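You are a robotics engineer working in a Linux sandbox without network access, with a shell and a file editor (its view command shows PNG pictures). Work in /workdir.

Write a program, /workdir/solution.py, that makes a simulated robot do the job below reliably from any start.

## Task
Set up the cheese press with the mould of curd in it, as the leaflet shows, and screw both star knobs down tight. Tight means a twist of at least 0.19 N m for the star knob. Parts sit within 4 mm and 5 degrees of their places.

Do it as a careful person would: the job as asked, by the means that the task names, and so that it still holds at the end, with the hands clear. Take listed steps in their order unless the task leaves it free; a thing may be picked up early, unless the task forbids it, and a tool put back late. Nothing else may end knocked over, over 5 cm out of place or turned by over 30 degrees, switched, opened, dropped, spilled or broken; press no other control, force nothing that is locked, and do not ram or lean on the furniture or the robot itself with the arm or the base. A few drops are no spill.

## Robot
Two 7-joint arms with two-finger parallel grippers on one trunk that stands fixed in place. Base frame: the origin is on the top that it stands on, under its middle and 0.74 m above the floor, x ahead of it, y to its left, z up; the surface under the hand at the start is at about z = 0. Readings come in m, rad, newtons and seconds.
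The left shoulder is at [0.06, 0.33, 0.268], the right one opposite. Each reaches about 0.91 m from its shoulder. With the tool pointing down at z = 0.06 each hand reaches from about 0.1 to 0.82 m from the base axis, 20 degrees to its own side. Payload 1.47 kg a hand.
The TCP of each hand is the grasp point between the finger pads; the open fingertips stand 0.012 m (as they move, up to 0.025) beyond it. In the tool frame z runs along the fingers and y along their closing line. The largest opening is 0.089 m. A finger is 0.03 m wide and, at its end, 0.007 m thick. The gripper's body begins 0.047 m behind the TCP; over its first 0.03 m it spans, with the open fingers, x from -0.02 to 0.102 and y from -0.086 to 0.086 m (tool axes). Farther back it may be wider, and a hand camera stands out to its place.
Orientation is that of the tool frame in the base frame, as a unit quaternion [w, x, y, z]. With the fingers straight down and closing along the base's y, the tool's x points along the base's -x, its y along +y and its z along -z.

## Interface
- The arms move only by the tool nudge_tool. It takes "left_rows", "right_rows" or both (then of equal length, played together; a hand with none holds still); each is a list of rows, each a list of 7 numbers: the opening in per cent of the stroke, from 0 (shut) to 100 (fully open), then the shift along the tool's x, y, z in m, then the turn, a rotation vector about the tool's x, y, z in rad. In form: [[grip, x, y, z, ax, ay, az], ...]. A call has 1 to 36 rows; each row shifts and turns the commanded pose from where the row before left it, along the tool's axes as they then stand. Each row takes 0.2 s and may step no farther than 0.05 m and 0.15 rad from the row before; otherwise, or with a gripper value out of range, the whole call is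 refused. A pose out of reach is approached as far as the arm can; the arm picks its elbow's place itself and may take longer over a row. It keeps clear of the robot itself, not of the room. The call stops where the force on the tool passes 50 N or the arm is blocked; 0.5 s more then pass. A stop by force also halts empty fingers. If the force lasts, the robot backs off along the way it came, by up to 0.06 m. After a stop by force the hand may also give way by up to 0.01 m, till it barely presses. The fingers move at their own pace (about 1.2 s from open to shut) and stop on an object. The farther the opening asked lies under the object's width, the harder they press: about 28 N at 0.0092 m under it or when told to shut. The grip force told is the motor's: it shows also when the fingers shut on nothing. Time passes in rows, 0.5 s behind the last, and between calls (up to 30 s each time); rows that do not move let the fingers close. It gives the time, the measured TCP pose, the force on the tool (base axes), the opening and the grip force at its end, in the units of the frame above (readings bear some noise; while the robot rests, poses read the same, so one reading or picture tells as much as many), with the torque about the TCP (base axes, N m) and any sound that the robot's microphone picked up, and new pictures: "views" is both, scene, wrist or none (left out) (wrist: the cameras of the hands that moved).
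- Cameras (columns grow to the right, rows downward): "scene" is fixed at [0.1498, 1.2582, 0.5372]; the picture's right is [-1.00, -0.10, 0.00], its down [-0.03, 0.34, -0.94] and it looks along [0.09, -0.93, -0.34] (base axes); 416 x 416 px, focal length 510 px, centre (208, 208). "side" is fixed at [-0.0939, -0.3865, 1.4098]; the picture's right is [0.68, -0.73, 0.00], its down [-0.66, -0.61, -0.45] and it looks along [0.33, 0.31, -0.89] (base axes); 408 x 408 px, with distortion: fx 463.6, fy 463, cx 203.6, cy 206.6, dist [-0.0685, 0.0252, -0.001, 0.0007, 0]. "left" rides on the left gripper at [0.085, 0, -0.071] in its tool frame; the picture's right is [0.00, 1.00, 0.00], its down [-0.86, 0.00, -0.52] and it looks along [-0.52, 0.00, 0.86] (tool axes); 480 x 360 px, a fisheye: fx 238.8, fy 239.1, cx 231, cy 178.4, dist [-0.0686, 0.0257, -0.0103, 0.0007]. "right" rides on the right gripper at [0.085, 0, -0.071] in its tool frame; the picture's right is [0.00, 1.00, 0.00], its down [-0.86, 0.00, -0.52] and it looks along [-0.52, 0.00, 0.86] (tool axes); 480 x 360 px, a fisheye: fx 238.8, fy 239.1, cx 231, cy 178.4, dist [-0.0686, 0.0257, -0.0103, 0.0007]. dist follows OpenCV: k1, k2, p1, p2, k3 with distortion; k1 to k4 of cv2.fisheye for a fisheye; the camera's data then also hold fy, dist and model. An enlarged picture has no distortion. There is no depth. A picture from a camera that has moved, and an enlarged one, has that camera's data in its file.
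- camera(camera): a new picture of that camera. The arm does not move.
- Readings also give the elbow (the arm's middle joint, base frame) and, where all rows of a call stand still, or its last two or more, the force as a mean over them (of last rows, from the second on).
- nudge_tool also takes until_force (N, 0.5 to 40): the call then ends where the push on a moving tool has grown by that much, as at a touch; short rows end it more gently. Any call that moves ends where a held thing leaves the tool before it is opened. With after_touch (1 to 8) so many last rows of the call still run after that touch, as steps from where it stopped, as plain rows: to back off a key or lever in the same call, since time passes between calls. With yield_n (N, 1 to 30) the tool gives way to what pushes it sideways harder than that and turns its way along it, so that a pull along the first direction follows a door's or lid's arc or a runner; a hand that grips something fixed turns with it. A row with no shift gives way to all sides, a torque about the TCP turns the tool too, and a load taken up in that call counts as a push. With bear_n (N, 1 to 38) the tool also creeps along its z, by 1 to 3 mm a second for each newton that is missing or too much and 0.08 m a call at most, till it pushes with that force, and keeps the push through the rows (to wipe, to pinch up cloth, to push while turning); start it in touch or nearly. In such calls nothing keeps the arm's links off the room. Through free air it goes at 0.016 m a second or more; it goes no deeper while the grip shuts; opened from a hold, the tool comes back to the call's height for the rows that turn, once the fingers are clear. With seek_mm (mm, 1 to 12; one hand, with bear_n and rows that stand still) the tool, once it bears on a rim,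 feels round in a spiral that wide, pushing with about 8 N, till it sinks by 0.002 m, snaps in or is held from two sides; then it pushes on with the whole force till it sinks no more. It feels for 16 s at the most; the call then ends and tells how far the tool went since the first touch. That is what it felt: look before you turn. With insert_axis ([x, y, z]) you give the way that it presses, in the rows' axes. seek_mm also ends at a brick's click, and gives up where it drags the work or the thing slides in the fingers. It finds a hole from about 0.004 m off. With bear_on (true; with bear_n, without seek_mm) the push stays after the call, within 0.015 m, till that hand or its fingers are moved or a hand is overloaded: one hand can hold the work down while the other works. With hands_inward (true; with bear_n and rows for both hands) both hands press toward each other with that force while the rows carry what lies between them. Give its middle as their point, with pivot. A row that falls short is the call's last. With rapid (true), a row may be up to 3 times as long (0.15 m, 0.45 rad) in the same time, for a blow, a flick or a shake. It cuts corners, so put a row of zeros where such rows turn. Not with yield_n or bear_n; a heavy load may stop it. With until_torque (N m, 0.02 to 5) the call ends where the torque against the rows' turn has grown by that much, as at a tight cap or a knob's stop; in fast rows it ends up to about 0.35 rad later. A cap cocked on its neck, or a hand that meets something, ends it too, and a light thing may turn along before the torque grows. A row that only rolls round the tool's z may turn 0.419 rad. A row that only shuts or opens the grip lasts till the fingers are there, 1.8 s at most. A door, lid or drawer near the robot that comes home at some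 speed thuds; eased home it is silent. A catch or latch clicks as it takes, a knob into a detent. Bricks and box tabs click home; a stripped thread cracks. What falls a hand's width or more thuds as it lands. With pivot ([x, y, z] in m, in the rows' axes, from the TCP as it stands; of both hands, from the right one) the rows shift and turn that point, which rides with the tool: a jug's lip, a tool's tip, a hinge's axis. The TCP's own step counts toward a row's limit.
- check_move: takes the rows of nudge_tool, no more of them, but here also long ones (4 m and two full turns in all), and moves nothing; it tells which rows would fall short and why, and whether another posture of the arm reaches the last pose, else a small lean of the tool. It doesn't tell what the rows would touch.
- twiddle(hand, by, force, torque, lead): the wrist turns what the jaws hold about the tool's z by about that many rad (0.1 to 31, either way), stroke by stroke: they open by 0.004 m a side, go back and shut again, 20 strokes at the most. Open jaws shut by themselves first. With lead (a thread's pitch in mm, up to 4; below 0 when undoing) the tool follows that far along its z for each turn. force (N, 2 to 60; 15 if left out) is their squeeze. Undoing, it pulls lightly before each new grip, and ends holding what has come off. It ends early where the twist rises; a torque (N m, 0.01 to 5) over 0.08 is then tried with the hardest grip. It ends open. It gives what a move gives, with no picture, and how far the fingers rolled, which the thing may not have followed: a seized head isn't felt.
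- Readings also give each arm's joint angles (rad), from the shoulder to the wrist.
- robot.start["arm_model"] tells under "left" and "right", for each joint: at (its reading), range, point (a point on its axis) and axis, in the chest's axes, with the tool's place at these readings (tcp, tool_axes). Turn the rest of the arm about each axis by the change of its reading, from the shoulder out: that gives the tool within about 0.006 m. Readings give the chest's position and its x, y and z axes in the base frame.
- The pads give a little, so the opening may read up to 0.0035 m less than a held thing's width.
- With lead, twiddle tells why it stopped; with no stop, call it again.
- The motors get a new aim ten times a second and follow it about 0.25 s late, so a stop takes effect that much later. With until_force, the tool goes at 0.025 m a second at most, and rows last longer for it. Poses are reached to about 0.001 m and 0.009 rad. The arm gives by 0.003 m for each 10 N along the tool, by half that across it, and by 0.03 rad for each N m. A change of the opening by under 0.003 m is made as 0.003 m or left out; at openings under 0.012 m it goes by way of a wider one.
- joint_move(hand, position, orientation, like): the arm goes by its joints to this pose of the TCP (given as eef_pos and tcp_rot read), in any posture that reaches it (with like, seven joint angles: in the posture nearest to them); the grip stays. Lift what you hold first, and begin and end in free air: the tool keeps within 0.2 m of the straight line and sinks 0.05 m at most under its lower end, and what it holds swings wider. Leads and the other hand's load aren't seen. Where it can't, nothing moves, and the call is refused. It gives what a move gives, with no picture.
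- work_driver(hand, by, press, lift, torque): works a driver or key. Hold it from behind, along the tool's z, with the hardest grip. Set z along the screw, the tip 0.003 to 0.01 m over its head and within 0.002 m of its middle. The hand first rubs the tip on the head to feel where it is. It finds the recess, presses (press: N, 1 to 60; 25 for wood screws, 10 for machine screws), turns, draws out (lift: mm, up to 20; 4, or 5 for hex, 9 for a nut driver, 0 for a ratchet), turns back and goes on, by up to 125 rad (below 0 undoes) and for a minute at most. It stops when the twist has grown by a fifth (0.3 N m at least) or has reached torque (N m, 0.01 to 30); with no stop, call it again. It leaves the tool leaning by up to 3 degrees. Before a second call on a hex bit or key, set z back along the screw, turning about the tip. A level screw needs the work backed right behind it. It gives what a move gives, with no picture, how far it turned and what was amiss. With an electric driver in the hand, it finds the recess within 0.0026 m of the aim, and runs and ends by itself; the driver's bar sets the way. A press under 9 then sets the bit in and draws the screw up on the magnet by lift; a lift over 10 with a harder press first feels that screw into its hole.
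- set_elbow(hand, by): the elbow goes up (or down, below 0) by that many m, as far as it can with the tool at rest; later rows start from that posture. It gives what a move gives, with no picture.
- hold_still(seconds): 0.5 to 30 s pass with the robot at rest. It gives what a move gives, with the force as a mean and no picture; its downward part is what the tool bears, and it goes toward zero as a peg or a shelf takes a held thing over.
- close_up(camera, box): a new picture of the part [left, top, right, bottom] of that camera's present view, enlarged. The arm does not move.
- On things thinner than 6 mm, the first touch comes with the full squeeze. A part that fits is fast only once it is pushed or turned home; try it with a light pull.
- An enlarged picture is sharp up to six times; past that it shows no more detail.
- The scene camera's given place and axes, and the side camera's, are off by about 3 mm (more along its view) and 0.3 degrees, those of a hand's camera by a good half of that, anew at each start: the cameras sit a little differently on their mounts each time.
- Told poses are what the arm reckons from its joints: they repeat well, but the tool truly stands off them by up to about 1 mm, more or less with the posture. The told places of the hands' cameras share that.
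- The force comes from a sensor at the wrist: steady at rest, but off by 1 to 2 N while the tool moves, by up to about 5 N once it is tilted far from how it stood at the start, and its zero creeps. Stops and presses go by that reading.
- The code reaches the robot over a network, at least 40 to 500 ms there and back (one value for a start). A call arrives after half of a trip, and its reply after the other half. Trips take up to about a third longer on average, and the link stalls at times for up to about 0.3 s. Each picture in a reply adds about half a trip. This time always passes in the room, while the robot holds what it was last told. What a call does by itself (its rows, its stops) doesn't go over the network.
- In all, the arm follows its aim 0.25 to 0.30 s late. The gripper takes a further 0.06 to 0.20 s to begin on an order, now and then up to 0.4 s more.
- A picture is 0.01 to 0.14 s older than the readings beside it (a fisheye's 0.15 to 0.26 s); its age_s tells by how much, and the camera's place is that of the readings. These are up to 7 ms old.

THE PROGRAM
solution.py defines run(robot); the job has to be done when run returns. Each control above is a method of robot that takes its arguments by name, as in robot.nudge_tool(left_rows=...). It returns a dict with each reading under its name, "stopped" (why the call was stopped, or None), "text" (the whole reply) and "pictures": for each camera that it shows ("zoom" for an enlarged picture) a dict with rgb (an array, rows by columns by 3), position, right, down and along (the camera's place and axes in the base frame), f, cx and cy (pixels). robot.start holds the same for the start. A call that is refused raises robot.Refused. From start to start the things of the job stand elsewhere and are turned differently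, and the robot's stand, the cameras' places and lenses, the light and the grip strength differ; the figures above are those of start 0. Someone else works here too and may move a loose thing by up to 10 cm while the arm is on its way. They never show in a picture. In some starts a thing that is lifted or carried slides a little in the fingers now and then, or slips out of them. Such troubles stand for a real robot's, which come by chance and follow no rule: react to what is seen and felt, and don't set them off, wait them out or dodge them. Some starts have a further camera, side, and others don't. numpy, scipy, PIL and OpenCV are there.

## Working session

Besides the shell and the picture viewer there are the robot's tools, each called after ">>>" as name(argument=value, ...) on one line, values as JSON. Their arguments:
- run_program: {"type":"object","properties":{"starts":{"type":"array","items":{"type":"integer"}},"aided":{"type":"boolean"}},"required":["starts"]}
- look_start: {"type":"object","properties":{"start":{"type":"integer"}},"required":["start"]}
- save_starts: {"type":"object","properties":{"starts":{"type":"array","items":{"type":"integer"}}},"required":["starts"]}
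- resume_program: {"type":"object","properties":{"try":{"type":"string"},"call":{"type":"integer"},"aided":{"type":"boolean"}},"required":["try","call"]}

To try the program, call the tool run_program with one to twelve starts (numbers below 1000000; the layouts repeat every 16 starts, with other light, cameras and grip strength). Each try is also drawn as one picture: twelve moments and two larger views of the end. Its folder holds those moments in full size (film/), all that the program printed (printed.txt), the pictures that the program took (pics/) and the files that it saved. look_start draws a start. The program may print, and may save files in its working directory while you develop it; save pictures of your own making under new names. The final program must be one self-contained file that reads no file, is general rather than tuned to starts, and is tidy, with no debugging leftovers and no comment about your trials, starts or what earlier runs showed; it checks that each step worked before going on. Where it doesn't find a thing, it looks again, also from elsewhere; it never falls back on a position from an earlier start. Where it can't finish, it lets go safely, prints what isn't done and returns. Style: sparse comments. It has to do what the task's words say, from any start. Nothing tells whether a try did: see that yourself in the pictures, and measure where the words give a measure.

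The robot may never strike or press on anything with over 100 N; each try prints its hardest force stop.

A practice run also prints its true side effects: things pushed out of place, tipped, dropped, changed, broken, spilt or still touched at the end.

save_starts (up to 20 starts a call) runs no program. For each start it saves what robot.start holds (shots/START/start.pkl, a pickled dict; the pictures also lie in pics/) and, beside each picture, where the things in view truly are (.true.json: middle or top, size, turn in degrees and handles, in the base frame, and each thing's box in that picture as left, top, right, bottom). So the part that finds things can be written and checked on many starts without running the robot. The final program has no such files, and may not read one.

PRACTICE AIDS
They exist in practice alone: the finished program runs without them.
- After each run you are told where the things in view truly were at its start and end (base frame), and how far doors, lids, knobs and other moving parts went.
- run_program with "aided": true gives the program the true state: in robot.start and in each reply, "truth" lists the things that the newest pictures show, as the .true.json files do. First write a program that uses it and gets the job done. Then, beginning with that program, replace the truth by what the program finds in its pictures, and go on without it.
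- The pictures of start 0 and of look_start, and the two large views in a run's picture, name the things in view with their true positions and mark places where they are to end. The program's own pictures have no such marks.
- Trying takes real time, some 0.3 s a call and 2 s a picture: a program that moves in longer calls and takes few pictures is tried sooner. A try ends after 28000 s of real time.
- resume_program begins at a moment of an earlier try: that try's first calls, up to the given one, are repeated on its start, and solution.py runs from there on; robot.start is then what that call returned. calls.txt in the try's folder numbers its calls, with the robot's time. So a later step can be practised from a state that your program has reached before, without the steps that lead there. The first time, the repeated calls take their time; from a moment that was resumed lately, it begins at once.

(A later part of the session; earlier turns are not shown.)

```bash
cd /workdir && sed -n 420,769p dev/c_task.py
```

```text
                return
        raise Trouble(f"the {part.kind.name} is out of reach")

    def set_down(self, hand, taker, **guard):
        """Stand the held part, as upright as can be, on a free spot from which taker can lift it straight."""
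        kind, start = hand.load, hand.aim @ hand.held

        def standing_at(xy, yaw):
            goal = hanging((0, 0, 0), yaw, upright_lean(lean_of(hand.held)))
            return pose((*xy - carry(goal @ hand.held, kind.middle)[:2], hand.hang(goal))) @ goal

        spots = []
        for xy in grid((0.15, -0.6), (0.6, 0.6), 0.03)[..., :2].reshape(-1, 2):
            spot = standing(xy)
            if (min(h.radius(spot) for h in self.hands) > 0.26 and taker.radius(spot) < 0.52
                    and self.room.vacant(xy, kind.extent + 0.035)):
                for roll in (hand.roll(hand.aim), 0, -1.2, 1.2):
                    goal = standing_at(xy, hand.azimuth(spot) + roll)
                    if min(hand.spare(goal), hand.spare(hover(goal))) > 0.04:
                        detour = 3 * apart(spot, start) + 0.3 * abs(roll - hand.roll(hand.aim)) + 4 * abs(roll) * (tilt(goal) > 0.7)
                        crowding = self.room.crowding(hand.balls([goal, hover(goal)]))
                        spots.append((crowding + hand.strain(goal) + detour, xy, tool_yaw(goal)))
        for _, xy, yaw in sorted(spots, key=lambda s: s[0])[:40]:
            goal = standing_at(xy, yaw)
            ways = self.grasps(taker, Part(kind, standing(xy, 0, part_yaw(goal @ hand.held))))
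            poses = hand.route(raised(goal, 0.04)) if ways and straight(ways[0][1]) else None
            if poses and hand.reaches(poses + [goal, hover(goal)]):
                break
        else:
            if self.room.vacant(start[:2, 3], kind.extent):
                hand.put_down()
            raise Trouble(f"there is no room to set the {kind.name} down")
        hand.follow(poses, **guard)
        if (goal @ hand.held)[2, 2] > 0.8:
            self.inspect(hand)
        goal = standing_at(xy, yaw)
        hand.settle(raised(goal, 0.025))
        if not hand.feel(raised(goal, 0.006), 0.003, 3.0):
            hand.feel(raised(goal, -0.006), 0.001, 3.0)
        left = hand.tcp @ hand.held
        hand.let_go()
        self.last_seen = left[:3, 3]
        hand.go(backed(hand.aim, 0.06), 0.008)
        if left[2, 2] > 0.9:
            self.room.parts.append(Part(kind, standing(xy, 0, part_yaw(left))))

    def fetch(self, seat):
        """Returns a hand that holds the seat's part upright and can bring it there; None if it is there already."""
        place = seat.place(self.base.pose)
        able = [hand for hand in self.hands if hand.radius(place) < 0.6]

        def cost(plan):
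            hand, part, ways = plan
            return (ways[0][0] + 12 * (hand not in able) + 20 * (hand.radius(part.pose) > 0.62)
                    + 3 * hand.radius(place) + 3 * hand.radius(part.pose))

        for _ in range(5):
            while seat.kind in self.missing():
                self.hunt(seat)
            if seat.done:
                return None
            plans = [(hand, part, self.grasps(hand, part)) for hand in self.hands
                     for part in self.room.parts if part.kind is seat.kind and not part.placed]
            for hand, part, ways in sorted((plan for plan in plans if plan[2]), key=cost):
                if hand.base is None:
                    self.calibrate(hand)
                way = self.reach_for(hand, part, ways)
                if way is not None:
                    break
            else:
                self.shove(plans[0][1])
                continue
            self.take(hand, part, way)
            if straight(way) and (part.upright or seat.kind in (DISH, MOULD, FOLLOWER, BAR)) and hand in able:
                return hand
            self.set_down(hand, hand if hand in able else able[0])
        raise Trouble(f"the {seat.kind.name} cannot be taken upright")

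    # -- placing

    def inspect(self, hand):
        """Measure how the part lies in the fingers: it may have slid down or swung between the pads."""
        hand.check_load()
        view = hand.close_up(hand.load, raised(hand.tcp @ hand.held, -0.004), 0.01)
        tool = view.told @ np.linalg.inv(hand.camera)
        found, share = match_held(view, hand.load, tool, hand.held)
        if share > 0.35:
            hand.held = np.linalg.inv(tool) @ found
        return share > 0.35

    def approach(self, hand, seat):
        """Choose the held part's turn, bring it near the press, and return its pose in place."""
        kind, place = seat.kind, seat.place(hand.base)
        posts = self.posts if kind is BAR else [] if seat.post is None else [self.posts[seat.post]]
        turned = -tool_yaw(np.linalg.inv(hand.held))

        def target(yaw):
            return standing(place[:2, 3], seat.z, yaw + turned)

        def vantages(yaw):
            if not posts:
                return [hand.bringing(at_height(target(yaw), seat.mouth + 0.02))]
            aside = pose((-0.06, 0.055 * (kind is BAR), 0))
            return [hanging((*post.pose[:2, 3], POST_TOP + 0.028 + hand.held[2, 3]), yaw) @ aside for post in posts]

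        def cost(yaw):
            goal, looks = hand.bringing(target(yaw)), vantages(yaw)
            strain = hand.strain(goal, at_height(goal, looks[0][2, 3]), *looks)
            stack = [p for p in self.room.parts if p.placed and (p.kind is not POST or p in posts)]
            crowding = self.room.crowding(hand.balls([goal, raised(goal, 0.04), raised(goal, 0.08), *looks]), stack)
            start = 2.4 if kind is KNOB else 0
            return crowding + strain + 0.3 * abs(hand.roll(goal) - start) - 10 * self.base.distance(looks[0][:3, 3])

        yaw = min(part_yaw(place) + np.arange(0, 2 * np.pi - 0.01, np.pi if any(kind.offset) else np.pi / 12), key=cost)
        for vantage, post in zip(vantages(yaw), posts or [None]):
            hand.travel(vantage, guarded=0 if post else 0.1)
            if post:
                found, share, _ = hand.sight(POST, post.pose, 0.006)
                if share < 0.5:
                    raise Misfit("the post is not seen in its place")
                post.pose = found
        if not self.inspect(hand):
            raise Trouble(f"the {kind.name} is not seen in the fingers")
        place = target(yaw)
        if posts:
            across = bearing(posts[-1].pose[:, 3] - posts[0].pose[:, 3])
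            swing = wrap(across - part_yaw(place), np.pi) if kind is BAR else 0
            place = standing(np.mean([post.pose[:2, 3] for post in posts], 0), seat.z, part_yaw(place) + swing)
        return place

    def poise(self, hand, place, mouth):
        """Hold the part still just over the mouth of its place. If it touches sooner, it has slid in the fingers."""
        for _ in range(3):
            try:
                hand.follow(line(hand.aim, at_height(hand.bringing(place), hand.aim[2, 3]), 0.02, 0.1), until_force=6)
                return hand.settle(hand.bringing(at_height(place, mouth + 0.003)))
            except Trouble:
                hand.check_load()
                hand.go(raised(hand.aim, 0.012), 0.004)
                self.inspect(hand)
        raise Misfit(f"the {hand.load.name} meets something over its place")

    def insert(self, hand, seat, place):
        """Lower the held part into its place; where it catches on a rim, lift it and try beside that spot."""
        self.poise(hand, place, seat.mouth)
        stages = [(POST_TOP - 0.008, 4), (seat.z - 0.001, 12)] if seat.mouth == POST_TOP else [(seat.z - 0.001, 4)]
        aim, rim, zero, is_bar = place, np.inf, hand.side_push, seat.kind is BAR
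        for _ in range(24):
            caught = any(hand.feel(hand.bringing(at_height(aim, z)), 0.001, force) for z, force in stages if z < hand.foot)
            if caught and hand.foot > seat.z + 0.002:
                self.inspect(hand)
            if hand.foot < seat.z + 0.002:
                return at_height(aim, seat.z)
            level = hand.foot + is_bar * POST_X * np.sin(tilt(hand.tcp @ hand.held))
            if level < rim - 0.003:
                rim, centre, misses = level, aim, []
            misses += [aim, hand.tcp @ hand.held]
            hand.go(raised(hand.aim, 0.005), 0.003)
            push = (hand.side_push - zero) * (1, 1, is_bar)
            if np.linalg.norm(push) > 1.3:   # what it leans on pushes it toward the middle
                centre, misses = nudged(hand.tcp @ hand.held, 0.001 * push / np.linalg.norm(push)), []
            aim = next_spot(centre, misses, is_bar)
            if tilt(hand.bringing(aim)) > 0.25:
                break
            hand.go(hand.bringing(at_height(aim, level + 0.002)))
        raise Misfit(f"the {seat.kind.name} does not go into its place")

    def centre(self, pusher):
        """Slide the pusher block to midway between the posts, so that its pin meets the bar's hole."""
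        hand = self.use(min(self.hands, key=lambda hand: hand.radius(pusher.pose)))
        if hand.base is None:
            self.calibrate(hand)
        looks = [hanging((*pusher.pose[:2, 3], 0.3), part_yaw(self.base.pose) + side * np.pi / 2) @ pose((-0.06, 0, 0))
                 for side in (1, -1)]
        for _ in range(3):
            hand.opening = STROKE
            poses = next(filter(None, map(hand.route, sorted(looks, key=hand.strain))), None)
            if poses is None:
                return
            hand.follow(poses + poses[-1:])
            (found, *posts), shares, _ = zip(*(hand.sight(part.kind, part.pose, 0.006) for part in (pusher, *self.posts)))
            shift = (np.mean(posts, 0) - found)[:3, 3] * (1, 1, 0)
            if min(shares) < 0.5 or np.linalg.norm(shift) < 0.0015:
                return
            pusher.pose = found
            way = self.reach_for(hand, pusher, [way for way in self.grasps(hand, pusher) if straight(way[1])])
            if way is None:
                return
            hand.settle(backed(found @ way, 0.05))
            if hand.feel(found @ way, 0.004):
                raise Trouble("the fingers meet something at the pusher block")
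            hand.fingers(PUSHER.width - 0.012)
            hand.feel(pose(shift) @ hand.aim, 0.001, 12.0)
            hand.fingers(PUSHER.width + 0.008)
            hand.go(backed(hand.aim, 0.07), 0.008)
            pusher.pose = pose(shift) @ found

    def fit(self, hand, seat):
        kind = seat.kind
        place = (self.start_thread if kind is KNOB else self.insert)(hand, seat, self.approach(hand, seat))
        part, self.last_seen = Part(kind, place, True), place[:3, 3]
        hand.let_go()
        if kind is not KNOB:
            hand.go(backed(hand.aim, 0.07), 0.008)
            found, share, _ = hand.sight(kind, place, 0.006, 0.03)
            if share < 0.5 or apart(found, place) > 0.004:
                raise Misfit(f"the {kind.name} is not seen in its place")
        self.room.parts.append(part)
        seat.part, seat.done = part, kind is not KNOB

    # -- screwing

    def start_thread(self, hand, seat, place):
        """Set the knob on its post, turn it on, and try with a light pull that the thread has taken."""
        aim, misses = place, []
        for _ in range(5):
            self.poise(hand, aim, POST_TOP)
            if not hand.feel(hand.bringing(at_height(aim, POST_TOP - 0.004)), 0.001, 3.0):
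                raise Misfit("the knob does not meet its post")
            hand.held = np.linalg.inv(hand.tcp) @ at_height(hand.tcp @ hand.held, POST_TOP)
            start = hand.roll(hand.aim)
            hand.twist(min(5.0, start + 2.5), 0.14, bear_n=3, until_torque=0.15)
            threaded = hand.tcp
            if hand.feel(raised(hand.aim, 0.005), 0.0007, 3.0):
                hand.play([threaded] * 2)
                return standing(place[:2, 3], (threaded @ hand.held)[2, 3], part_yaw(threaded @ hand.held))
            misses += [aim, threaded @ hand.held]
            aim = next_spot(place, misses)
            hand.go(raised(hand.aim, 0.01))
            hand.twist(hand.roll(hand.aim) - start, 0.14)
            self.inspect(hand)
        raise Trouble("the knob's thread does not take")

    def over(self, hand, knob):
        """The grasp of a threaded knob from which a stroke begins."""
        grasps = [knob.pose @ grip(KNOB, yaw) for yaw in np.arange(6) * KNOB.period]
        return min(grasps, key=lambda grasp: abs(hand.roll(grasp) - SWEEP / 2))

    def return_to(self, knob):
        """Bring a hand's open fingers round a threaded knob; returns that hand."""
        hand = self.use(min(self.hands, key=lambda hand: hand.radius(knob.pose) + (hand.base is None)))
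        hand.opening = wide(KNOB)
        hand.travel(raised(self.over(hand, knob), 0.06))
        found, share, _ = hand.sight(KNOB, knob.pose, 0.004, np.pi / 6)
        if share < 0.4:
            raise Misfit("the knob is not seen on its post")
        knob.pose = standing(knob.pose[:2, 3], knob.pose[2, 3], part_yaw(found))
        hand.settle(raised(self.over(hand, knob), 0.03))
        if hand.feel(self.over(hand, knob), 0.004):
            raise Trouble("the fingers meet something at the knob")
        return hand

    def tighten(self, hand, zero):
        """Turn on in small steps, reading the twist at rest; returns whether the knob is tight."""
        for _ in range(16):
            hand.twist(0.035, 0.04)
            if hand.read("torque")[2] - zero > TIGHT:
                return True
        return False

    def screw(self, hand, seat):
        """Turn a threaded knob down, stroke by stroke, till it is tight."""
        knob = seat.part
        for _ in range(14):
            hand.opening = wide(KNOB)
            hand.play([hand.aim])
            hand.twist(hand.roll(hand.aim) - hand.roll(self.over(hand, knob)), 0.41)
            hand.go(raised(self.over(hand, knob), -PITCH / 3))
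            zero, start = hand.read("torque")[2], hand.roll(hand.tcp)
            hand.fingers(KNOB.width - 0.012)
            if not hand.holds(KNOB):
                raise Trouble("the knob is not properly in the fingers")
            seat.done = bool(hand.twist(SWEEP, 0.3, until_torque=0.12)) and self.tighten(hand, zero)
            turned = start - hand.roll(hand.tcp)
            knob.pose = knob.pose @ standing((0, 0), -PITCH * turned / (2 * np.pi), -turned)
            if seat.done:
                hand.fingers(wide(KNOB))
                hand.go(backed(hand.aim, 0.07), 0.008)
                return
        raise Trouble("the knob does not come tight")

    # -- the whole

    def recover(self):
        """Empty the hands and lift them clear."""
        for hand in self.hands:
            hand.play([hand.aim])
            if hand.load and not hand.holds():
                self.last_seen = at_height(hand.aim @ hand.held, 0.02)[:3, 3]
                hand.let_go()
            elif not hand.load and hand.read("grasp_force") > 5:
                hand.fingers(hand.read("grip_width") + 0.012)
            over_press = self.base and self.base.distance(hand.aim[:3, 3]) < 0.03
            rise = (0.26 if over_press else 0.06) - hand.aim[2, 3] + (hand.hang(hand.aim) if hand.load else 0.03)
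            if rise > 0:
                hand.play(line(hand.aim, raised(hand.aim, rise), 0.004, 0.1), until_force=15)
            if hand.load:
                hand.check_load()
                self.set_down(hand, hand, until_force=8)

    def persist(self, step, *arguments):
        """Try a step; after each mishap tidy up and try it again."""
        pushed = False
        for attempt in range(ATTEMPTS):
            try:
                if attempt:
                    self.recover()
                if pushed and self.base:
                    self.relocate()
                    pushed = False
                return step(*arguments)
            except (Trouble, ValueError, self.robot.Refused) as trouble:
                pushed |= isinstance(trouble, Misfit)
                print("Mishap:", trouble)
                for hand in self.hands:
                    hand.mishaps.append(hand.aim)
        raise Trouble("too many mishaps")

    def complete(self, seat):
        if seat.kind is BAR and BAR not in self.missing():
            self.centre(seat.on.part)
        hand = None if seat.part else self.fetch(seat)
        if hand:
            self.fit(hand, seat)
        if not seat.done:
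            self.screw(hand or self.return_to(seat.part), seat)

    def withdraw(self):
        for hand in self.hands:
            if hand.load:
                hand.put_down()
            hand.park()

    def run(self):
        try:
            self.persist(self.look_round)
            self.persist(self.survey)
            for seat in self.seats:
                self.persist(self.complete, seat)
            print("The press is set up and both knobs are tight.")
        except Trouble:
            print("Not done:", ", ".join(seat.kind.name for seat in self.seats if not seat.done))
        try:
            self.persist(self.withdraw)
        except Trouble:
            print("The hands could not be drawn in.")


def run(robot):
    Job(robot).run()
```

```bash
cd /workdir && cat dev/a_vision.py
```

```text
"""Set up the cheese press as its leaflet shows and screw both star knobs tight.

Poses are 4x4 matrices in the base frame; a part's pose is that of the middle of its foot.
"""
from dataclasses import dataclass
from functools import cached_property
from itertools import chain, islice, product

import cv2
import numpy as np
from scipy.ndimage import maximum_filter1d
from scipy.optimize import least_squares
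from scipy.spatial.transform import Rotation

UP = np.array([0.0, 0.0, 1.0])
SIDE = {"left": 1, "right": -1}
SHOULDERS = {name: np.array([0.06, 0.33 * side]) for name, side in SIDE.items()}
FEET = [(np.zeros(2), 0.055)] + [(xy, 0.063) for xy in SHOULDERS.values()]
STROKE, PAD, WRIST = 0.089, 0.015, 0.247   # full opening, half a pad's width, wrist behind the TCP
ROLL_LIMIT, SWEEP = 2.7, 4 * np.pi / 3     # of the wrist either way, and of one stroke on a knob
TIGHT = 0.29                               # twist to reach on a knob, with a margin over the 0.19 asked
ATTEMPTS = 8
LEANS = np.radians((-32, 70))              # of the tool, with which a part can be stood on the table
LIFT = 0.018                               # of a part just taken, back along the tool
NARROW = 0.004                             # opening of fingers that push
TUCKED = 0.21                              # distance of a drawn-in hand from its shoulder

# Places to look from, as distance from the shoulder and azimuth (outward is positive).
STATIONS = [(0.23, -1.2), (0.42, -0.7), (0.4, -0.1), (0.24, 0.2)]
MORE_STATIONS = [(0.23, -1.6), (0.36, -1.1), (0.25, -0.6), (0.52, -0.7), (0.5, -0.3), (0.45, 0.3), (0.25, 0.9)]
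# Roll of the wrist, and the TCP's distance behind and above the post's end.
CALIBRATION_VIEWS = [(-1.9, 0.075, 0.06), (-1.9, 0.0, 0.06), (0.0, 0.0, 0.06), (0.0, 0.075, 0.06),
                     (0.0, 0.04, 0.13), (1.9, 0.075, 0.06), (1.9, 0.0, 0.06)]
SHORT = "it fell short"
CHANCE = np.random.default_rng(0)


class Trouble(Exception):
    """A step went wrong and may be tried again."""


class Misfit(Trouble):
    """A trouble in which the press may have been pushed."""


# ---------------------------------------------------------------- geometry

def wrap(angle, period=2 * np.pi):
    return (angle + period / 2) % period - period / 2


def turn(vector):
    return Rotation.from_rotvec(vector).as_matrix()


def rotvec(matrix):
    return Rotation.from_matrix(matrix).as_rotvec()


def pose(position=(0, 0, 0), axes=np.eye(3)):
    result = np.eye(4)
    result[:3, :3], result[:3, 3] = axes, position
    return result


def standing(xy, z=0.0, yaw=0.0):
    return pose((xy[0], xy[1], z), turn(UP * yaw))


def hanging(position, yaw, lean=0.0):
    """Tool pointing down with its camera toward yaw; a positive lean raises the camera."""
    return pose(position, turn(UP * yaw) @ np.diag([1, -1, -1]) @ turn((0, lean, 0)))


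def raised(frame, by):
    return pose(UP * by) @ frame


def backed(frame, by):
    return frame @ pose((0, 0, -by))


def at_height(frame, z):
    return raised(frame, z - frame[2, 3])


def carry(frame, points):
    """Points of a frame, or of each of several frames, in the base frame."""
    shift = frame[:3, 3] if frame.ndim == 2 else frame[:, None, :3, 3]
    return np.asarray(points) @ np.swapaxes(frame[..., :3, :3], -1, -2) + shift


def bearing(vector):
    return np.arctan2(vector[1], vector[0])


def heading(angle):
    return np.array([np.cos(angle), np.sin(angle)])


def part_yaw(frame):
    return bearing(frame[:, 0])


def tool_yaw(frame):
    return bearing(frame[:, 1]) + np.pi / 2


def tilt(frame):
    return np.arccos(min(1.0, abs(frame[2, 2])))


def apart(a, b):
    return np.linalg.norm(a[:2, 3] - b[:2, 3])


def gap(a, b):
    """Distance between two poses, in which a turn counts at an arm of 0.1 m."""
    return np.linalg.norm((a - b)[:3] * (0.1, 0.1, 0.1, 1))


def corner_distance(a, b):
    """Signed distance to a corner, from the signed distances to its two sides."""
    return np.hypot(np.maximum(a, 0), np.maximum(b, 0)) + np.minimum(np.maximum(a, b), 0)


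def line(start, end, step, spin):
    """Poses from start to end, no more than step and spin apart."""
    shift, twist = end[:3, 3] - start[:3, 3], rotvec(end[:3, :3] @ start[:3, :3].T)
    count = int(max(np.linalg.norm(shift) / step, np.linalg.norm(twist) / spin)) + 1
    return [pose(start[:3, 3] + t * shift, turn(t * twist) @ start[:3, :3]) for t in np.arange(1, count + 1) / count]


# ---------------------------------------------------------------- the parts

def ring(radius, z, count=48, x=0.0, lobes=0.0):
    """Edge points, each followed by its tangent."""
    a = np.linspace(0, 2 * np.pi, count, endpoint=False)
    r, dr = radius + lobes * np.cos(6 * a), -6 * lobes * np.sin(6 * a)
    c, s = np.cos(a), np.sin(a)
    tangent = np.c_[dr * c - r * s, dr * s + r * c, 0 * a]
    return np.c_[x + r * c, r * s, z + 0 * a, tangent / np.hypot(r, dr)[:, None]]


def rectangle(half_x, half_y, z, spacing):
    edges = []
    for sign in (1, -1):
        for x in np.arange(spacing / 2 - half_x, half_x, spacing):
            edges.append((x, sign * half_y, z, -sign, 0, 0))
        for y in np.arange(spacing / 2 - half_y, half_y, spacing):
            edges.append((sign * half_x, y, z, 0, sign, 0))
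    return np.array(edges)


@dataclass(eq=False)
class Kind:
    name: str
    stack: list                 # its sections, as (radius, bottom, top)
    edges: np.ndarray           # upper edges
    paint: str = ""
    face: float = 0.0           # height of the face that shows the paint
    half: tuple = (0.0, 0.0)    # half sides, for the rectangular parts
    period: float = 0.0         # turn after which it looks the same; 0 if round
    skirt: np.ndarray = None    # lower edges; on the near side they stand in for a rounded top's
    shaft: tuple = None         # heights between which its flanks are seen
    hollow: tuple = None        # radius and floor of a vessel's inside
    bore: float = 0.0           # radius of the hole in its foot
    rests: tuple = (0, 90)      # tilts, in degrees, at which it can lie on the table
    reversible: bool = False    # alike at both ends
    width: float = 0.0          # between the pads
    tips: float = 0.0           # height of the fingertips in the grasp
    floor: float = 0.002        # lowest height that a pad's corner may take
    offset: tuple = (0.0, 0.0)  # of the grasp from the part's axis, in tool x and y

    def __post_init__(self):
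        self.radius, low, high = max(self.stack)
        self.height, self.waist = self.stack[-1][2], (low + high) / 2
        self.middle = UP * self.height / 2
        self.extent = np.hypot(*self.half) + self.radius
        self.blur = min(self.extent, 0.04) / 5
        rims = [self.edges, self.edges * (1, 1, 0, 1, 1, 1) if any(self.half) else ring(self.stack[0][0], 0, 64)]
        rims += [ring(self.bore, 0, 24)] if self.bore else []
        self.rims = np.vstack(rims + ([] if self.skirt is None else [self.skirt]))

    def distance(self, frame, points):
        """Level distance of points from the part's footprint."""
        x, y = np.moveaxis((points[..., :2] - frame[:2, 3]) @ frame[:2, :2], -1, 0)
        return corner_distance(np.abs(x) - self.half[0], np.abs(y) - self.half[1]) - self.radius

    def depth(self, points):
        """Signed distance from its surface of points in the part's own frame."""
        x, y, z = np.moveaxis(points, -1, 0)
        level = corner_distance(np.abs(x) - self.half[0], np.abs(y) - self.half[1])
        solid = np.min([corner_distance(level - r, np.maximum(low - z, z - high)) for r, low, high in self.stack], 0)
        return np.maximum(solid, -corner_distance(level - self.hollow[0], self.hollow[1] - z)) if self.hollow else solid

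    def contours(self, eyes, stride):
        """Rims and flanks for each of several eyes anywhere round the part, and whether each is in sight."""
        edges = [np.broadcast_to(self.rims[::stride], (len(eyes), *self.rims[::stride].shape))]
        for radius, low, high in [] if any(self.half) else self.stack:
            spread = np.arccos(np.minimum(1, radius / np.hypot(*eyes.T[:2])))[:, None, None] * [[-1], [1]]
            heights = np.linspace(low, high, 3 + int(20 * (high - low) / self.height / stride))[1:-1]
            a, z = np.broadcast_arrays(bearing(eyes.T)[:, None, None] + spread, heights)
            edges.append(np.stack([radius * np.cos(a), radius * np.sin(a), z, 0 * a, 0 * a, 0 * a + 1], -1).reshape(len(eyes), -1, 6))
        edges = np.concatenate(edges, 1).astype(np.float32)
        rays = eyes[:, None].astype(np.float32) - edges[..., :3]
        rays /= np.linalg.norm(rays, axis=2, keepdims=True)
        return edges, np.all([self.depth(edges[..., :3] + d * rays) > -0.0006 for d in (0.002, 0.007, 0.018)], 0)

    def outline(self, eye):
        """The edges that are seen from an eye above, in the part's own frame."""
        edges = [self.edges]
        if self.skirt is not None:
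            sight = eye - self.skirt[:, :3]
            facing = (np.cross(self.skirt[:, 3:], UP) * sight).sum(1) / np.linalg.norm(sight, axis=1)
            edges = [self.edges[facing < 0.1], self.skirt[(facing > 0.1) & (self.skirt[:, :2] @ eye[:2] > 0)]]
        if self.shaft:
            spread = np.arccos(min(1.0, self.radius / np.linalg.norm(eye[:2])))
            for a in (bearing(eye) - spread, bearing(eye) + spread):
                edges.append([(*self.radius * heading(a), z, *UP) for z in np.linspace(*self.shaft, 10)])
        return np.vstack(edges)


POST_X, POST_TOP, PITCH = 0.088, 0.222, 0.0015
POST = Kind("post", [(0.005, 0, POST_TOP)], ring(0.004, POST_TOP), shaft=(0.213, 0.2205))
BASE = Kind("press base", [(0, 0, 0.034)], np.r_[rectangle(0.12, 0.082, 0.034, 0.008), ring(0.063, 0.034)],
            "wood", 0.034, half=(0.12, 0.082), period=np.pi)
DISH = Kind("whey dish", [(0.062, 0, 0.024)], np.r_[ring(0.062, 0.024, 64), ring(0.059, 0.024, 64)],
            "steel", 0.016, hollow=(0.059, 0.004), rests=(0, 180), width=0.005, tips=0.011, floor=0.008, offset=(0.0, 0.0595))
MOULD = Kind("curd mould", [(0.05, 0, 0.074)], np.r_[ring(0.05, 0.074, 64), ring(0.047, 0.074, 64)],
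             "cream", 0.066, hollow=(0.047, 0.05), rests=(0, 90, 180), width=0.005, tips=0.054, floor=0.054, offset=(0.0, 0.0473))
FOLLOWER = Kind("follower disc", [(0.046, 0, 0.014), (0.009, 0.014, 0.038)], np.r_[ring(0.046, 0.014, 72), ring(0.007, 0.038, 24)],
                "wood", 0.014, rests=(0, 147), width=0.018, tips=0.017, floor=0.0165)
PUSHER = Kind("pusher block", [(0.025, 0, 0.052), (0.004, 0.052, 0.063)], np.r_[ring(0.025, 0.052, 64), ring(0.003, 0.063, 16)],
              "brown", 0.052, bore=0.0105, width=0.05, tips=0.013)
BAR = Kind("press bar", [(0, 0, 0.018)],
           np.vstack([rectangle(0.112, 0.018, 0.018, 0.006)] + [ring(0.0058, 0.018, 24, x) for x in (-POST_X, 0, POST_X)]),
           "wood", 0.018, half=(0.112, 0.018), period=np.pi, reversible=True, width=0.036, tips=0.003, offset=(0.033, 0.0))
SPRING = Kind("press spring", [(0.011, 0, 0.036)], np.r_[ring(0.011, 0.036), ring(0.006, 0.036, 32)],
              "red", 0.03, bore=0.006, reversible=True, width=0.022, tips=0.004)
WASHER = Kind("thrust washer", [(0.015, 0, 0.009)], np.r_[ring(0.015, 0.009), ring(0.0055, 0.009, 32)],
              "brass", 0.008, bore=0.0055, rests=(0, 0, 90), reversible=True, width=0.03, tips=0.002)
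KNOB = Kind("star knob", [(0.012, 0, 0.013), (0.02, 0.013, 0.0275)], ring(0.019, 0.0268, 96, lobes=0.00295),
            "black", 0.025, period=np.pi / 3, skirt=ring(0.019, 0.013, 96, lobes=0.00295), bore=0.005,
            rests=(0, 62, 90, 180), width=0.038, tips=0.008)
STOCK = {BASE: 1, BAR: 1, MOULD: 1, DISH: 1, FOLLOWER: 1, PUSHER: 1, SPRING: 2, WASHER: 2, KNOB: 2}

# Ranges of log red/blue, log red/green and log brightness, each relative to the table top.
PAINTS = {
    "table": [((-9, 0.25), (-9, 0.14), (-9, 0.7))],
    "wood": [((0.78, 1.4), (0.3, 0.56), (-0.05, 9))],
    "steel": [((0.28, 0.78), (0.12, 0.42), (-0.5, 9))],
    "cream": [((0.45, 0.9), (0.1, 0.36), (0.15, 9))],
    "brown": [((0.52, 1.5), (0.27, 0.78), (-1.0, 0.15))],
    "red": [((0.75, 9), (0.68, 9), (-9, 9))],
    "brass": [((0.8, 9), (0.15, 0.75), (-9, 9)), ((0.35, 9), (0.1, 0.75), (0.55, 9))],
    "black": [((0.25, 0.8), (0.1, 0.42), (-9, 0.15))],
}


# ---------------------------------------------------------------- vision

def remap(image, pixels):
    flat = pixels.reshape(-1, 2).astype(np.float32)
    block = np.pad(flat, ((0, -len(flat) % 1024), (0, 0))).reshape(-1, 1024, 2)
    values = cv2.remap(image, block, None, cv2.INTER_LINEAR, borderMode=cv2.BORDER_CONSTANT)
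    return values.reshape(len(block) * 1024, -1)[:len(flat)].reshape(*pixels.shape[:-1], -1)


def grid(low, high, cell, z=0.0):
    x, y = np.meshgrid(*(np.arange(a, b, cell) for a, b in zip(low, high)))
    return np.dstack([x, y, 0 * x + z])


def camera_pose(picture):
    return pose(picture["position"], turn(rotvec(np.array([picture["right"], picture["down"], picture["along"]]).T)))


class View:
    """A picture of a hand's camera; mount corrects the camera's told pose."""

    def __init__(self, picture, told, mount):
        self.picture, self.told, self.frame = picture, told, told @ mount
        self.rgb = np.asarray(picture["rgb"], np.float32)
        self.eye = self.frame[:3, 3]

    def local(self, points):
        return (points - self.eye) @ self.frame[:3, :3]

    def pixels(self, points):
        pic, p = self.picture, self.local(points)
        if pic.get("model") == "fisheye":
            r = np.hypot(p[..., 0], p[..., 1]) + 1e-9
            a = np.arctan2(r, p[..., 2])
            scale = a * np.polyval([*pic["dist"][::-1], 1], a * a) / r
        else:
            scale = 1 / np.maximum(p[..., 2], 1e-6)
        return p[..., :2] * scale[..., None] * (pic["f"], pic.get("fy", pic["f"])) + (pic["cx"], pic["cy"])

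    def inside(self, pixels, margin=2):
        return ((pixels > margin) & (pixels < np.array(self.rgb.shape[1::-1]) - 1 - margin)).all(-1)

    def shows(self, points):
        """Whether points are in the picture and not behind the open gripper."""
        x, y, z = np.moveaxis(self.local(points), -1, 0)
        free = (y < 0.13 * z) | ((y < 0.55 * z) & (np.abs(x) < 0.3 * z))
        return free & (np.hypot(x, y) < 1.4 * z) & self.inside(self.pixels(points))

    @cached_property
    def colours(self):
        logs = np.log(cv2.GaussianBlur(self.rgb, (0, 0), 0.7) + 4)
        return np.dstack([logs[..., 0] - logs[..., 2], logs[..., 0] - logs[..., 1],
                          np.log(np.exp(logs).mean(2))])

    @cached_property
    def table_colour(self):
        points = grid((0.0, -0.6), (0.7, 0.7), 0.005)
        seen = remap(self.colours, self.pixels(points[self.shows(points)]))
        bluest = np.percentile(seen[:, 0], 15)
        return np.median(seen[seen[:, 0] < bluest + 0.1], axis=0)

    def painted(self, points, paint):
        colours = remap(self.colours, self.pixels(points)) - self.table_colour
        return np.max([np.clip(0.5 + np.minimum(colours - box[:, 0], box[:, 1] - colours) / 0.1, 0, 1).min(-1)
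                       for box in np.array(PAINTS[paint])], axis=0)

    def gradients(self, sigma):
        smooth = cv2.GaussianBlur(self.rgb, (0, 0), sigma)
        return [cv2.Sobel(smooth, cv2.CV_32F, *order, scale=sigma / 8) for order in ((1, 0), (0, 1))]

    @cached_property
    def slopes(self):
        return self.gradients(1.0)

    @cached_property
    def grain(self):
        gx, gy = self.slopes
        return np.sqrt(4 * np.median((gx * gx + gy * gy).sum(2)) + 2.0)

    def edge_field(self, sigma=1.0):
        """Edge direction as a doubled angle; unit length on clear edges."""
        gx, gy = self.gradients(sigma)
        xx, yy, xy = (gx * gx).sum(2), (gy * gy).sum(2), (gx * gy).sum(2)
        return np.dstack([xx - yy, 2 * xy]) / (xx + yy + np.float32(self.grain ** 2))[..., None]

    def normals(self, points, tangents):
        along = self.pixels(points + 1e-4 * tangents) - self.pixels(points)
        return along[..., ::-1] * (1, -1) / (np.linalg.norm(along, axis=-1, keepdims=True) + 1e-12)

    def edge_offsets(self, pixels, normals, window):
        """Distance along each normal to the best edge within window, and that edge's weight."""
        steps = np.arange(-window, window + 0.1, 0.5)
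        line = pixels[:, None] + steps[:, None] * normals[:, None]
        gx, gy = (remap(slope, line) for slope in self.slopes)
        strength = np.linalg.norm(gx * normals[:, None, :1] + gy * normals[:, None, 1:], axis=2)
        before, here, after = strength[:, :-2], strength[:, 1:-1], strength[:, 2:]
        merit = here * (here >= before) * (here > after) * np.exp(-(steps[1:-1] / window) ** 2)
        best = np.arange(len(pixels)), merit.argmax(1)
        bend = np.minimum(before[best] - 2 * here[best] + after[best], -1e-6)
        offsets = steps[1:-1][best[1]] + np.clip(0.25 * (before[best] - after[best]) / bend, -0.5, 0.5)
        weights = merit[best] ** 2 / (merit[best] ** 2 + 4 * self.grain ** 2)
        return offsets, weights * self.inside(pixels, window)


def support(field, pixels, normals):
    """How well an edge field bears out edges with these normals, from -1 to 1."""
    edges, x, y = remap(field, pixels), normals[..., 0], normals[..., 1]
    return edges[..., 0] * (x * x - y * y) + edges[..., 1] * 2 * x * y


def match(view, kind, guess, spans, tool=None):
    """Fit a part's edges to a picture.

    spans: how far guess may be off along and about the base's axes, or those of the tool that holds it.
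    Returns the pose and the share of the edges that the picture bears out.
    """
    spans = np.array(spans, float)
    outline = kind.outline(carry(np.linalg.inv(guess), view.eye))
    axes, pivot = (np.eye(3), carry(guess, UP * kind.height)) if tool is None else (tool[:3, :3], carry(tool, UP * 0.018))
    arms, tangents = carry(guess, outline[:, :3]) - pivot, outline[:, 3:] @ guess[:3, :3].T

    def moved(x):
        return (pivot + x[..., :3] @ axes.T)[..., None, :] + arms @ np.swapaxes(turn(x[..., 3:] @ axes.T), -1, -2)

    def normals_at(x):
        return view.normals(moved(x), tangents @ turn(axes @ x[3:]).T)

    lever = np.r_[1, 1, 1, [np.linalg.norm(np.cross(arms, axis), axis=1).max() for axis in axes.T]]
    per_metre = view.picture["f"] / view.local(pivot)[2]
    cell = max(0.0004, 1.5 / per_metre)
    while np.prod(2 * np.round(spans * lever / cell) + 1) > 12000:
        cell *= 1.1
    ticks = [np.arange(-n, n + 1) * cell / arm for n, arm in zip(np.round(spans * lever / cell), lever)]
    field = cv2.GaussianBlur(view.edge_field(), (0, 0), max(0.7, 0.4 * cell * per_metre))
    best, x = -np.inf, None
    for spin in ticks[5]:
        trials = np.stack(np.meshgrid(*ticks[:5], [spin]), -1).reshape(-1, 6)
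        scores = support(field, view.pixels(moved(trials)), normals_at(np.r_[np.zeros(5), spin])).mean(1)
        if scores.max() > best:
            best, x = scores.max(), trials[scores.argmax()]

    free = np.flatnonzero(spans)
    for window in np.round(np.geomspace(max(4.0, 1.3 * cell * per_metre), 3.0, 6)):
        pixels, normals = view.pixels(moved(x)), normals_at(x)
        offsets, weights = view.edge_offsets(pixels, normals, window)
        shifted = view.pixels(moved(x + 1e-6 * np.eye(6)[free]))
        jacobian = ((shifted - pixels) * normals).sum(-1).T / 1e-6
        prior, step = np.diag(9 / spans[free] ** 2), np.zeros(len(free))
        for _ in range(5):
            w = weights / (1 + ((offsets - jacobian @ step) / (window / 4)) ** 2)
            step = np.linalg.solve((jacobian.T * w) @ jacobian + prior, (jacobian.T * w) @ offsets - prior @ x[free])
        x[free] += step

    shown = view.inside(view.pixels(moved(x)))
    borne = support(view.edge_field(), view.pixels(moved(x)), normals_at(x)) > 0.5
    found = pose(pivot + axes @ x[:3], turn(axes @ x[3:])) @ pose(-pivot) @ guess
    return found, (borne & shown).sum() / max(shown.sum(), 0.6 * len(shown))


def match_held(view, kind, tool, held):
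    """Fit a part in the fingers, where it may have slid down or swung between the pads."""
    sag, swing, spin = 0.03 * bool(kind.offset[1]), 0.02 if kind is KNOB else 0.15, 0.015 * any(kind.half)
    found, share = match(view, kind, tool @ held, (0.001, 0.001, 0.001, sag, 0.02, spin), tool)
    for drop in np.arange(0, 0.026, 0.005):
        slid, better = match(view, kind, raised(tool @ held, -drop), (0.001, 0.001, 0.003, sag, swing, spin), tool)
        if better > share + 0.08:
            found, share = slid, better
    return found, share


def lug_bearing(view, dish):
    """Direction of one of the dish's six lugs: theirs are the only radial edges in it."""
    a, r = np.meshgrid(np.radians(np.arange(0, 360, 0.5)), np.linspace(0.05, 0.056, 7))
    band = remap(view.rgb, view.pixels(carry(dish, np.dstack([r * np.cos(a), r * np.sin(a), 0 * a + 0.011]))))
    change = np.linalg.norm(np.roll(band, 2, 1) - np.roll(band, -2, 1), axis=2)
    change = change ** 2 / (change ** 2 + (4 * np.median(change) + 2) ** 2)
    return part_yaw(dish) + np.angle((change * np.exp(6j * a)).sum()) / 6


def candidates(view, kind, cell=0.002):
    """Scored guesses at a part on the table: its paint within its outline, and bare table round it."""
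    points = grid(view.eye[:2] - 0.45, view.eye[:2] + 0.45, cell, kind.face)
    shown = view.shows(points)
    table = view.painted(points, "table")
    inner = (shown * (1 - table) * (0.5 + 0.5 * view.painted(points, kind.paint))).astype(np.float32)
    outer = (shown * table).astype(np.float32)
    size = (int((kind.extent + 0.015) / cell) + 0.1) * cell
    stencil = grid((-size, -size), (size + cell / 2, size + cell / 2), cell)
    best, yaws = np.zeros_like(inner), np.zeros_like(inner)
    for yaw in np.radians(np.arange(0, 180, 3)) if any(kind.half) else [0.0]:
        distance = kind.distance(standing((0, 0), 0, yaw), stencil)
        body, margin = distance < -0.002, (distance > 0.004) & (distance < 0.013)
        score = cv2.filter2D(inner, -1, body / body.sum()) * cv2.filter2D(outer, -1, margin / margin.sum())
        yaws[score > best] = yaw
        best = np.maximum(best, score)
    found = []
    while len(found) < 6 and best.max() > 0.25:
        at = np.unravel_index(best.argmax(), best.shape)
        found.append((best[at], kind, standing(points[at], 0, yaws[at])))
        best[kind.distance(found[-1][2], points) < kind.radius + kind.half[1]] = 0
    return found


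def about_middle(kind, axes, shifts):
    """Poses that turn a part about its middle and then shift it."""
    frames = np.tile(np.eye(4), (len(axes), 1, 1))
    frames[:, :3, :3], frames[:, :3, 3] = axes, shifts + kind.middle - axes @ kind.middle
    return frames


def upended(kind, frame):
    return frame @ about_middle(kind, turn([(np.pi, 0, 0)]), 0)[0]


def tumbled(kind, places):
    """Random poses of a part with its middle at places; most lie as it can on a table, and no bar stands on end."""
    count = len(places)
    angles = CHANCE.random((count, 3)) ** (1, 2, 1) * (360, 180, 360)
    resting = CHANCE.random(count) < 0.6
    angles[resting, 1], angles[resting, 2] = CHANCE.choice(kind.rests, resting.sum()), 90
    frames = about_middle(kind, Rotation.from_euler("ZYZ", angles, degrees=True).as_matrix(), places - kind.middle)
    return frames[np.abs(frames[:, 2, 0]) * kind.half[0] < 0.07]


def rested(kind, frame):
    """The pose turned to the nearest tilt at which the part can lie on a flat top."""
    angle, hinge = np.arccos(np.clip(frame[2, 2], -1, 1)), np.cross(frame[2, :3], UP) + (1e-9, 0, 0)
    rests = np.radians(kind.rests + (180,) * kind.reversible)
    change = rests[np.abs(rests - angle).argmin()] - angle
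    return frame @ about_middle(kind, turn([change * hinge / np.linalg.norm(hinge)]), 0)[0]


def agreement(view, kind, frames, blur, stride=3):
    """How well a picture shows a part at each of these poses: a merit, and the share of its edges.

    The merit grows with edges that are borne out in all directions, and with its paint inside but not round it.
    """
    sigma = max(1.0, blur * view.picture["f"] / np.linalg.norm(np.median(frames[:, :3, 3], 0) - view.eye))
    field, merits, shares = view.edge_field(sigma), [], []
    halo = ring(1.15 * np.hypot(kind.extent, kind.height / 2), 0, 8)[:, :3] @ view.frame[:3, :3].T
    for some in np.array_split(frames, 1 + len(frames) // 2000):
        edges, seen = kind.contours(carry(np.linalg.inv(some), view.eye[None])[:, 0], stride)
        points = carry(some, edges[..., :3])
        seen &= view.shows(points)
        normals = view.normals(points, carry(some, edges[..., 3:]) - some[:, None, :3, 3])
        borne = (support(field, view.pixels(points), normals) - 0.2) * seen
        one_sided = np.abs((np.maximum(borne, 0) * (normals @ (1, 1j)) ** 2).mean(1))
        inner = carry(some, 0.6 * kind.rims[::len(kind.rims) // 12, :3] + 0.4 * kind.middle)
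        paint = (view.painted(inner, kind.paint) - view.painted(inner, "table")).mean(1)
        paint -= view.painted(carry(some, kind.middle[None]) + halo, kind.paint).mean(1)
        merits.append(borne.mean(1) - 0.6 * one_sided + 0.3 * paint)
        shares.append((borne > 0.3).sum(1) / np.maximum(seen.sum(1), 0.4 * seen.shape[1]))
    return np.concatenate(merits), np.concatenate(shares)


def breed(views, kind, frames, coarse, fine, chains=24, brood=40, level=False):
    """Improve the best of many poses by random steps that grow ever finer; level steps keep height and tilt.

    Returns the poses and their merits, the best first.
    """
    def merit(poses, blur):
        return np.mean([agreement(view, kind, poses, blur / 2)[0] for view in views], 0)

    frames = frames[np.argsort(-merit(frames, coarse))]
    looks = np.round(np.c_[carry(frames, kind.middle[None])[:, 0] / kind.extent, 1.5 * frames[:, :3, 2]])
    frames = frames[np.sort(np.unique(looks, axis=0, return_index=True)[1])][:chains]
    levers = np.array([np.linalg.norm(np.cross(kind.rims[:, :3] - kind.middle, axis), axis=1).max() for axis in np.eye(3)])
    for blur in np.geomspace(coarse, fine, 14):
        steps = CHANCE.normal(0, 0.7 * blur, (len(frames), brood, 6)) / np.r_[1, 1, 1, levers]
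        if level:
            up = frames[:, None, 2, :3]
            rise, swing = (up * (part * up).sum(2, keepdims=True) for part in np.split(steps, 2, 2))
            steps = np.dstack([steps[..., :3] - rise, swing + UP * steps[..., 5:]])
        flat = steps.reshape(-1, 6)
        merits = merit(np.repeat(frames, brood, 0) @ about_middle(kind, turn(flat[:, 3:]), flat[:, :3]), blur)
        best = np.argsort(-merits.reshape(-1, brood))[:, :5]
        step = np.take_along_axis(steps, best[..., None], 1).mean(1)
        frames = frames @ about_middle(kind, turn(step[:, 3:]), step[:, :3])
    merits = merit(frames, fine)
    return frames[np.argsort(-merits)], -np.sort(-merits)
```

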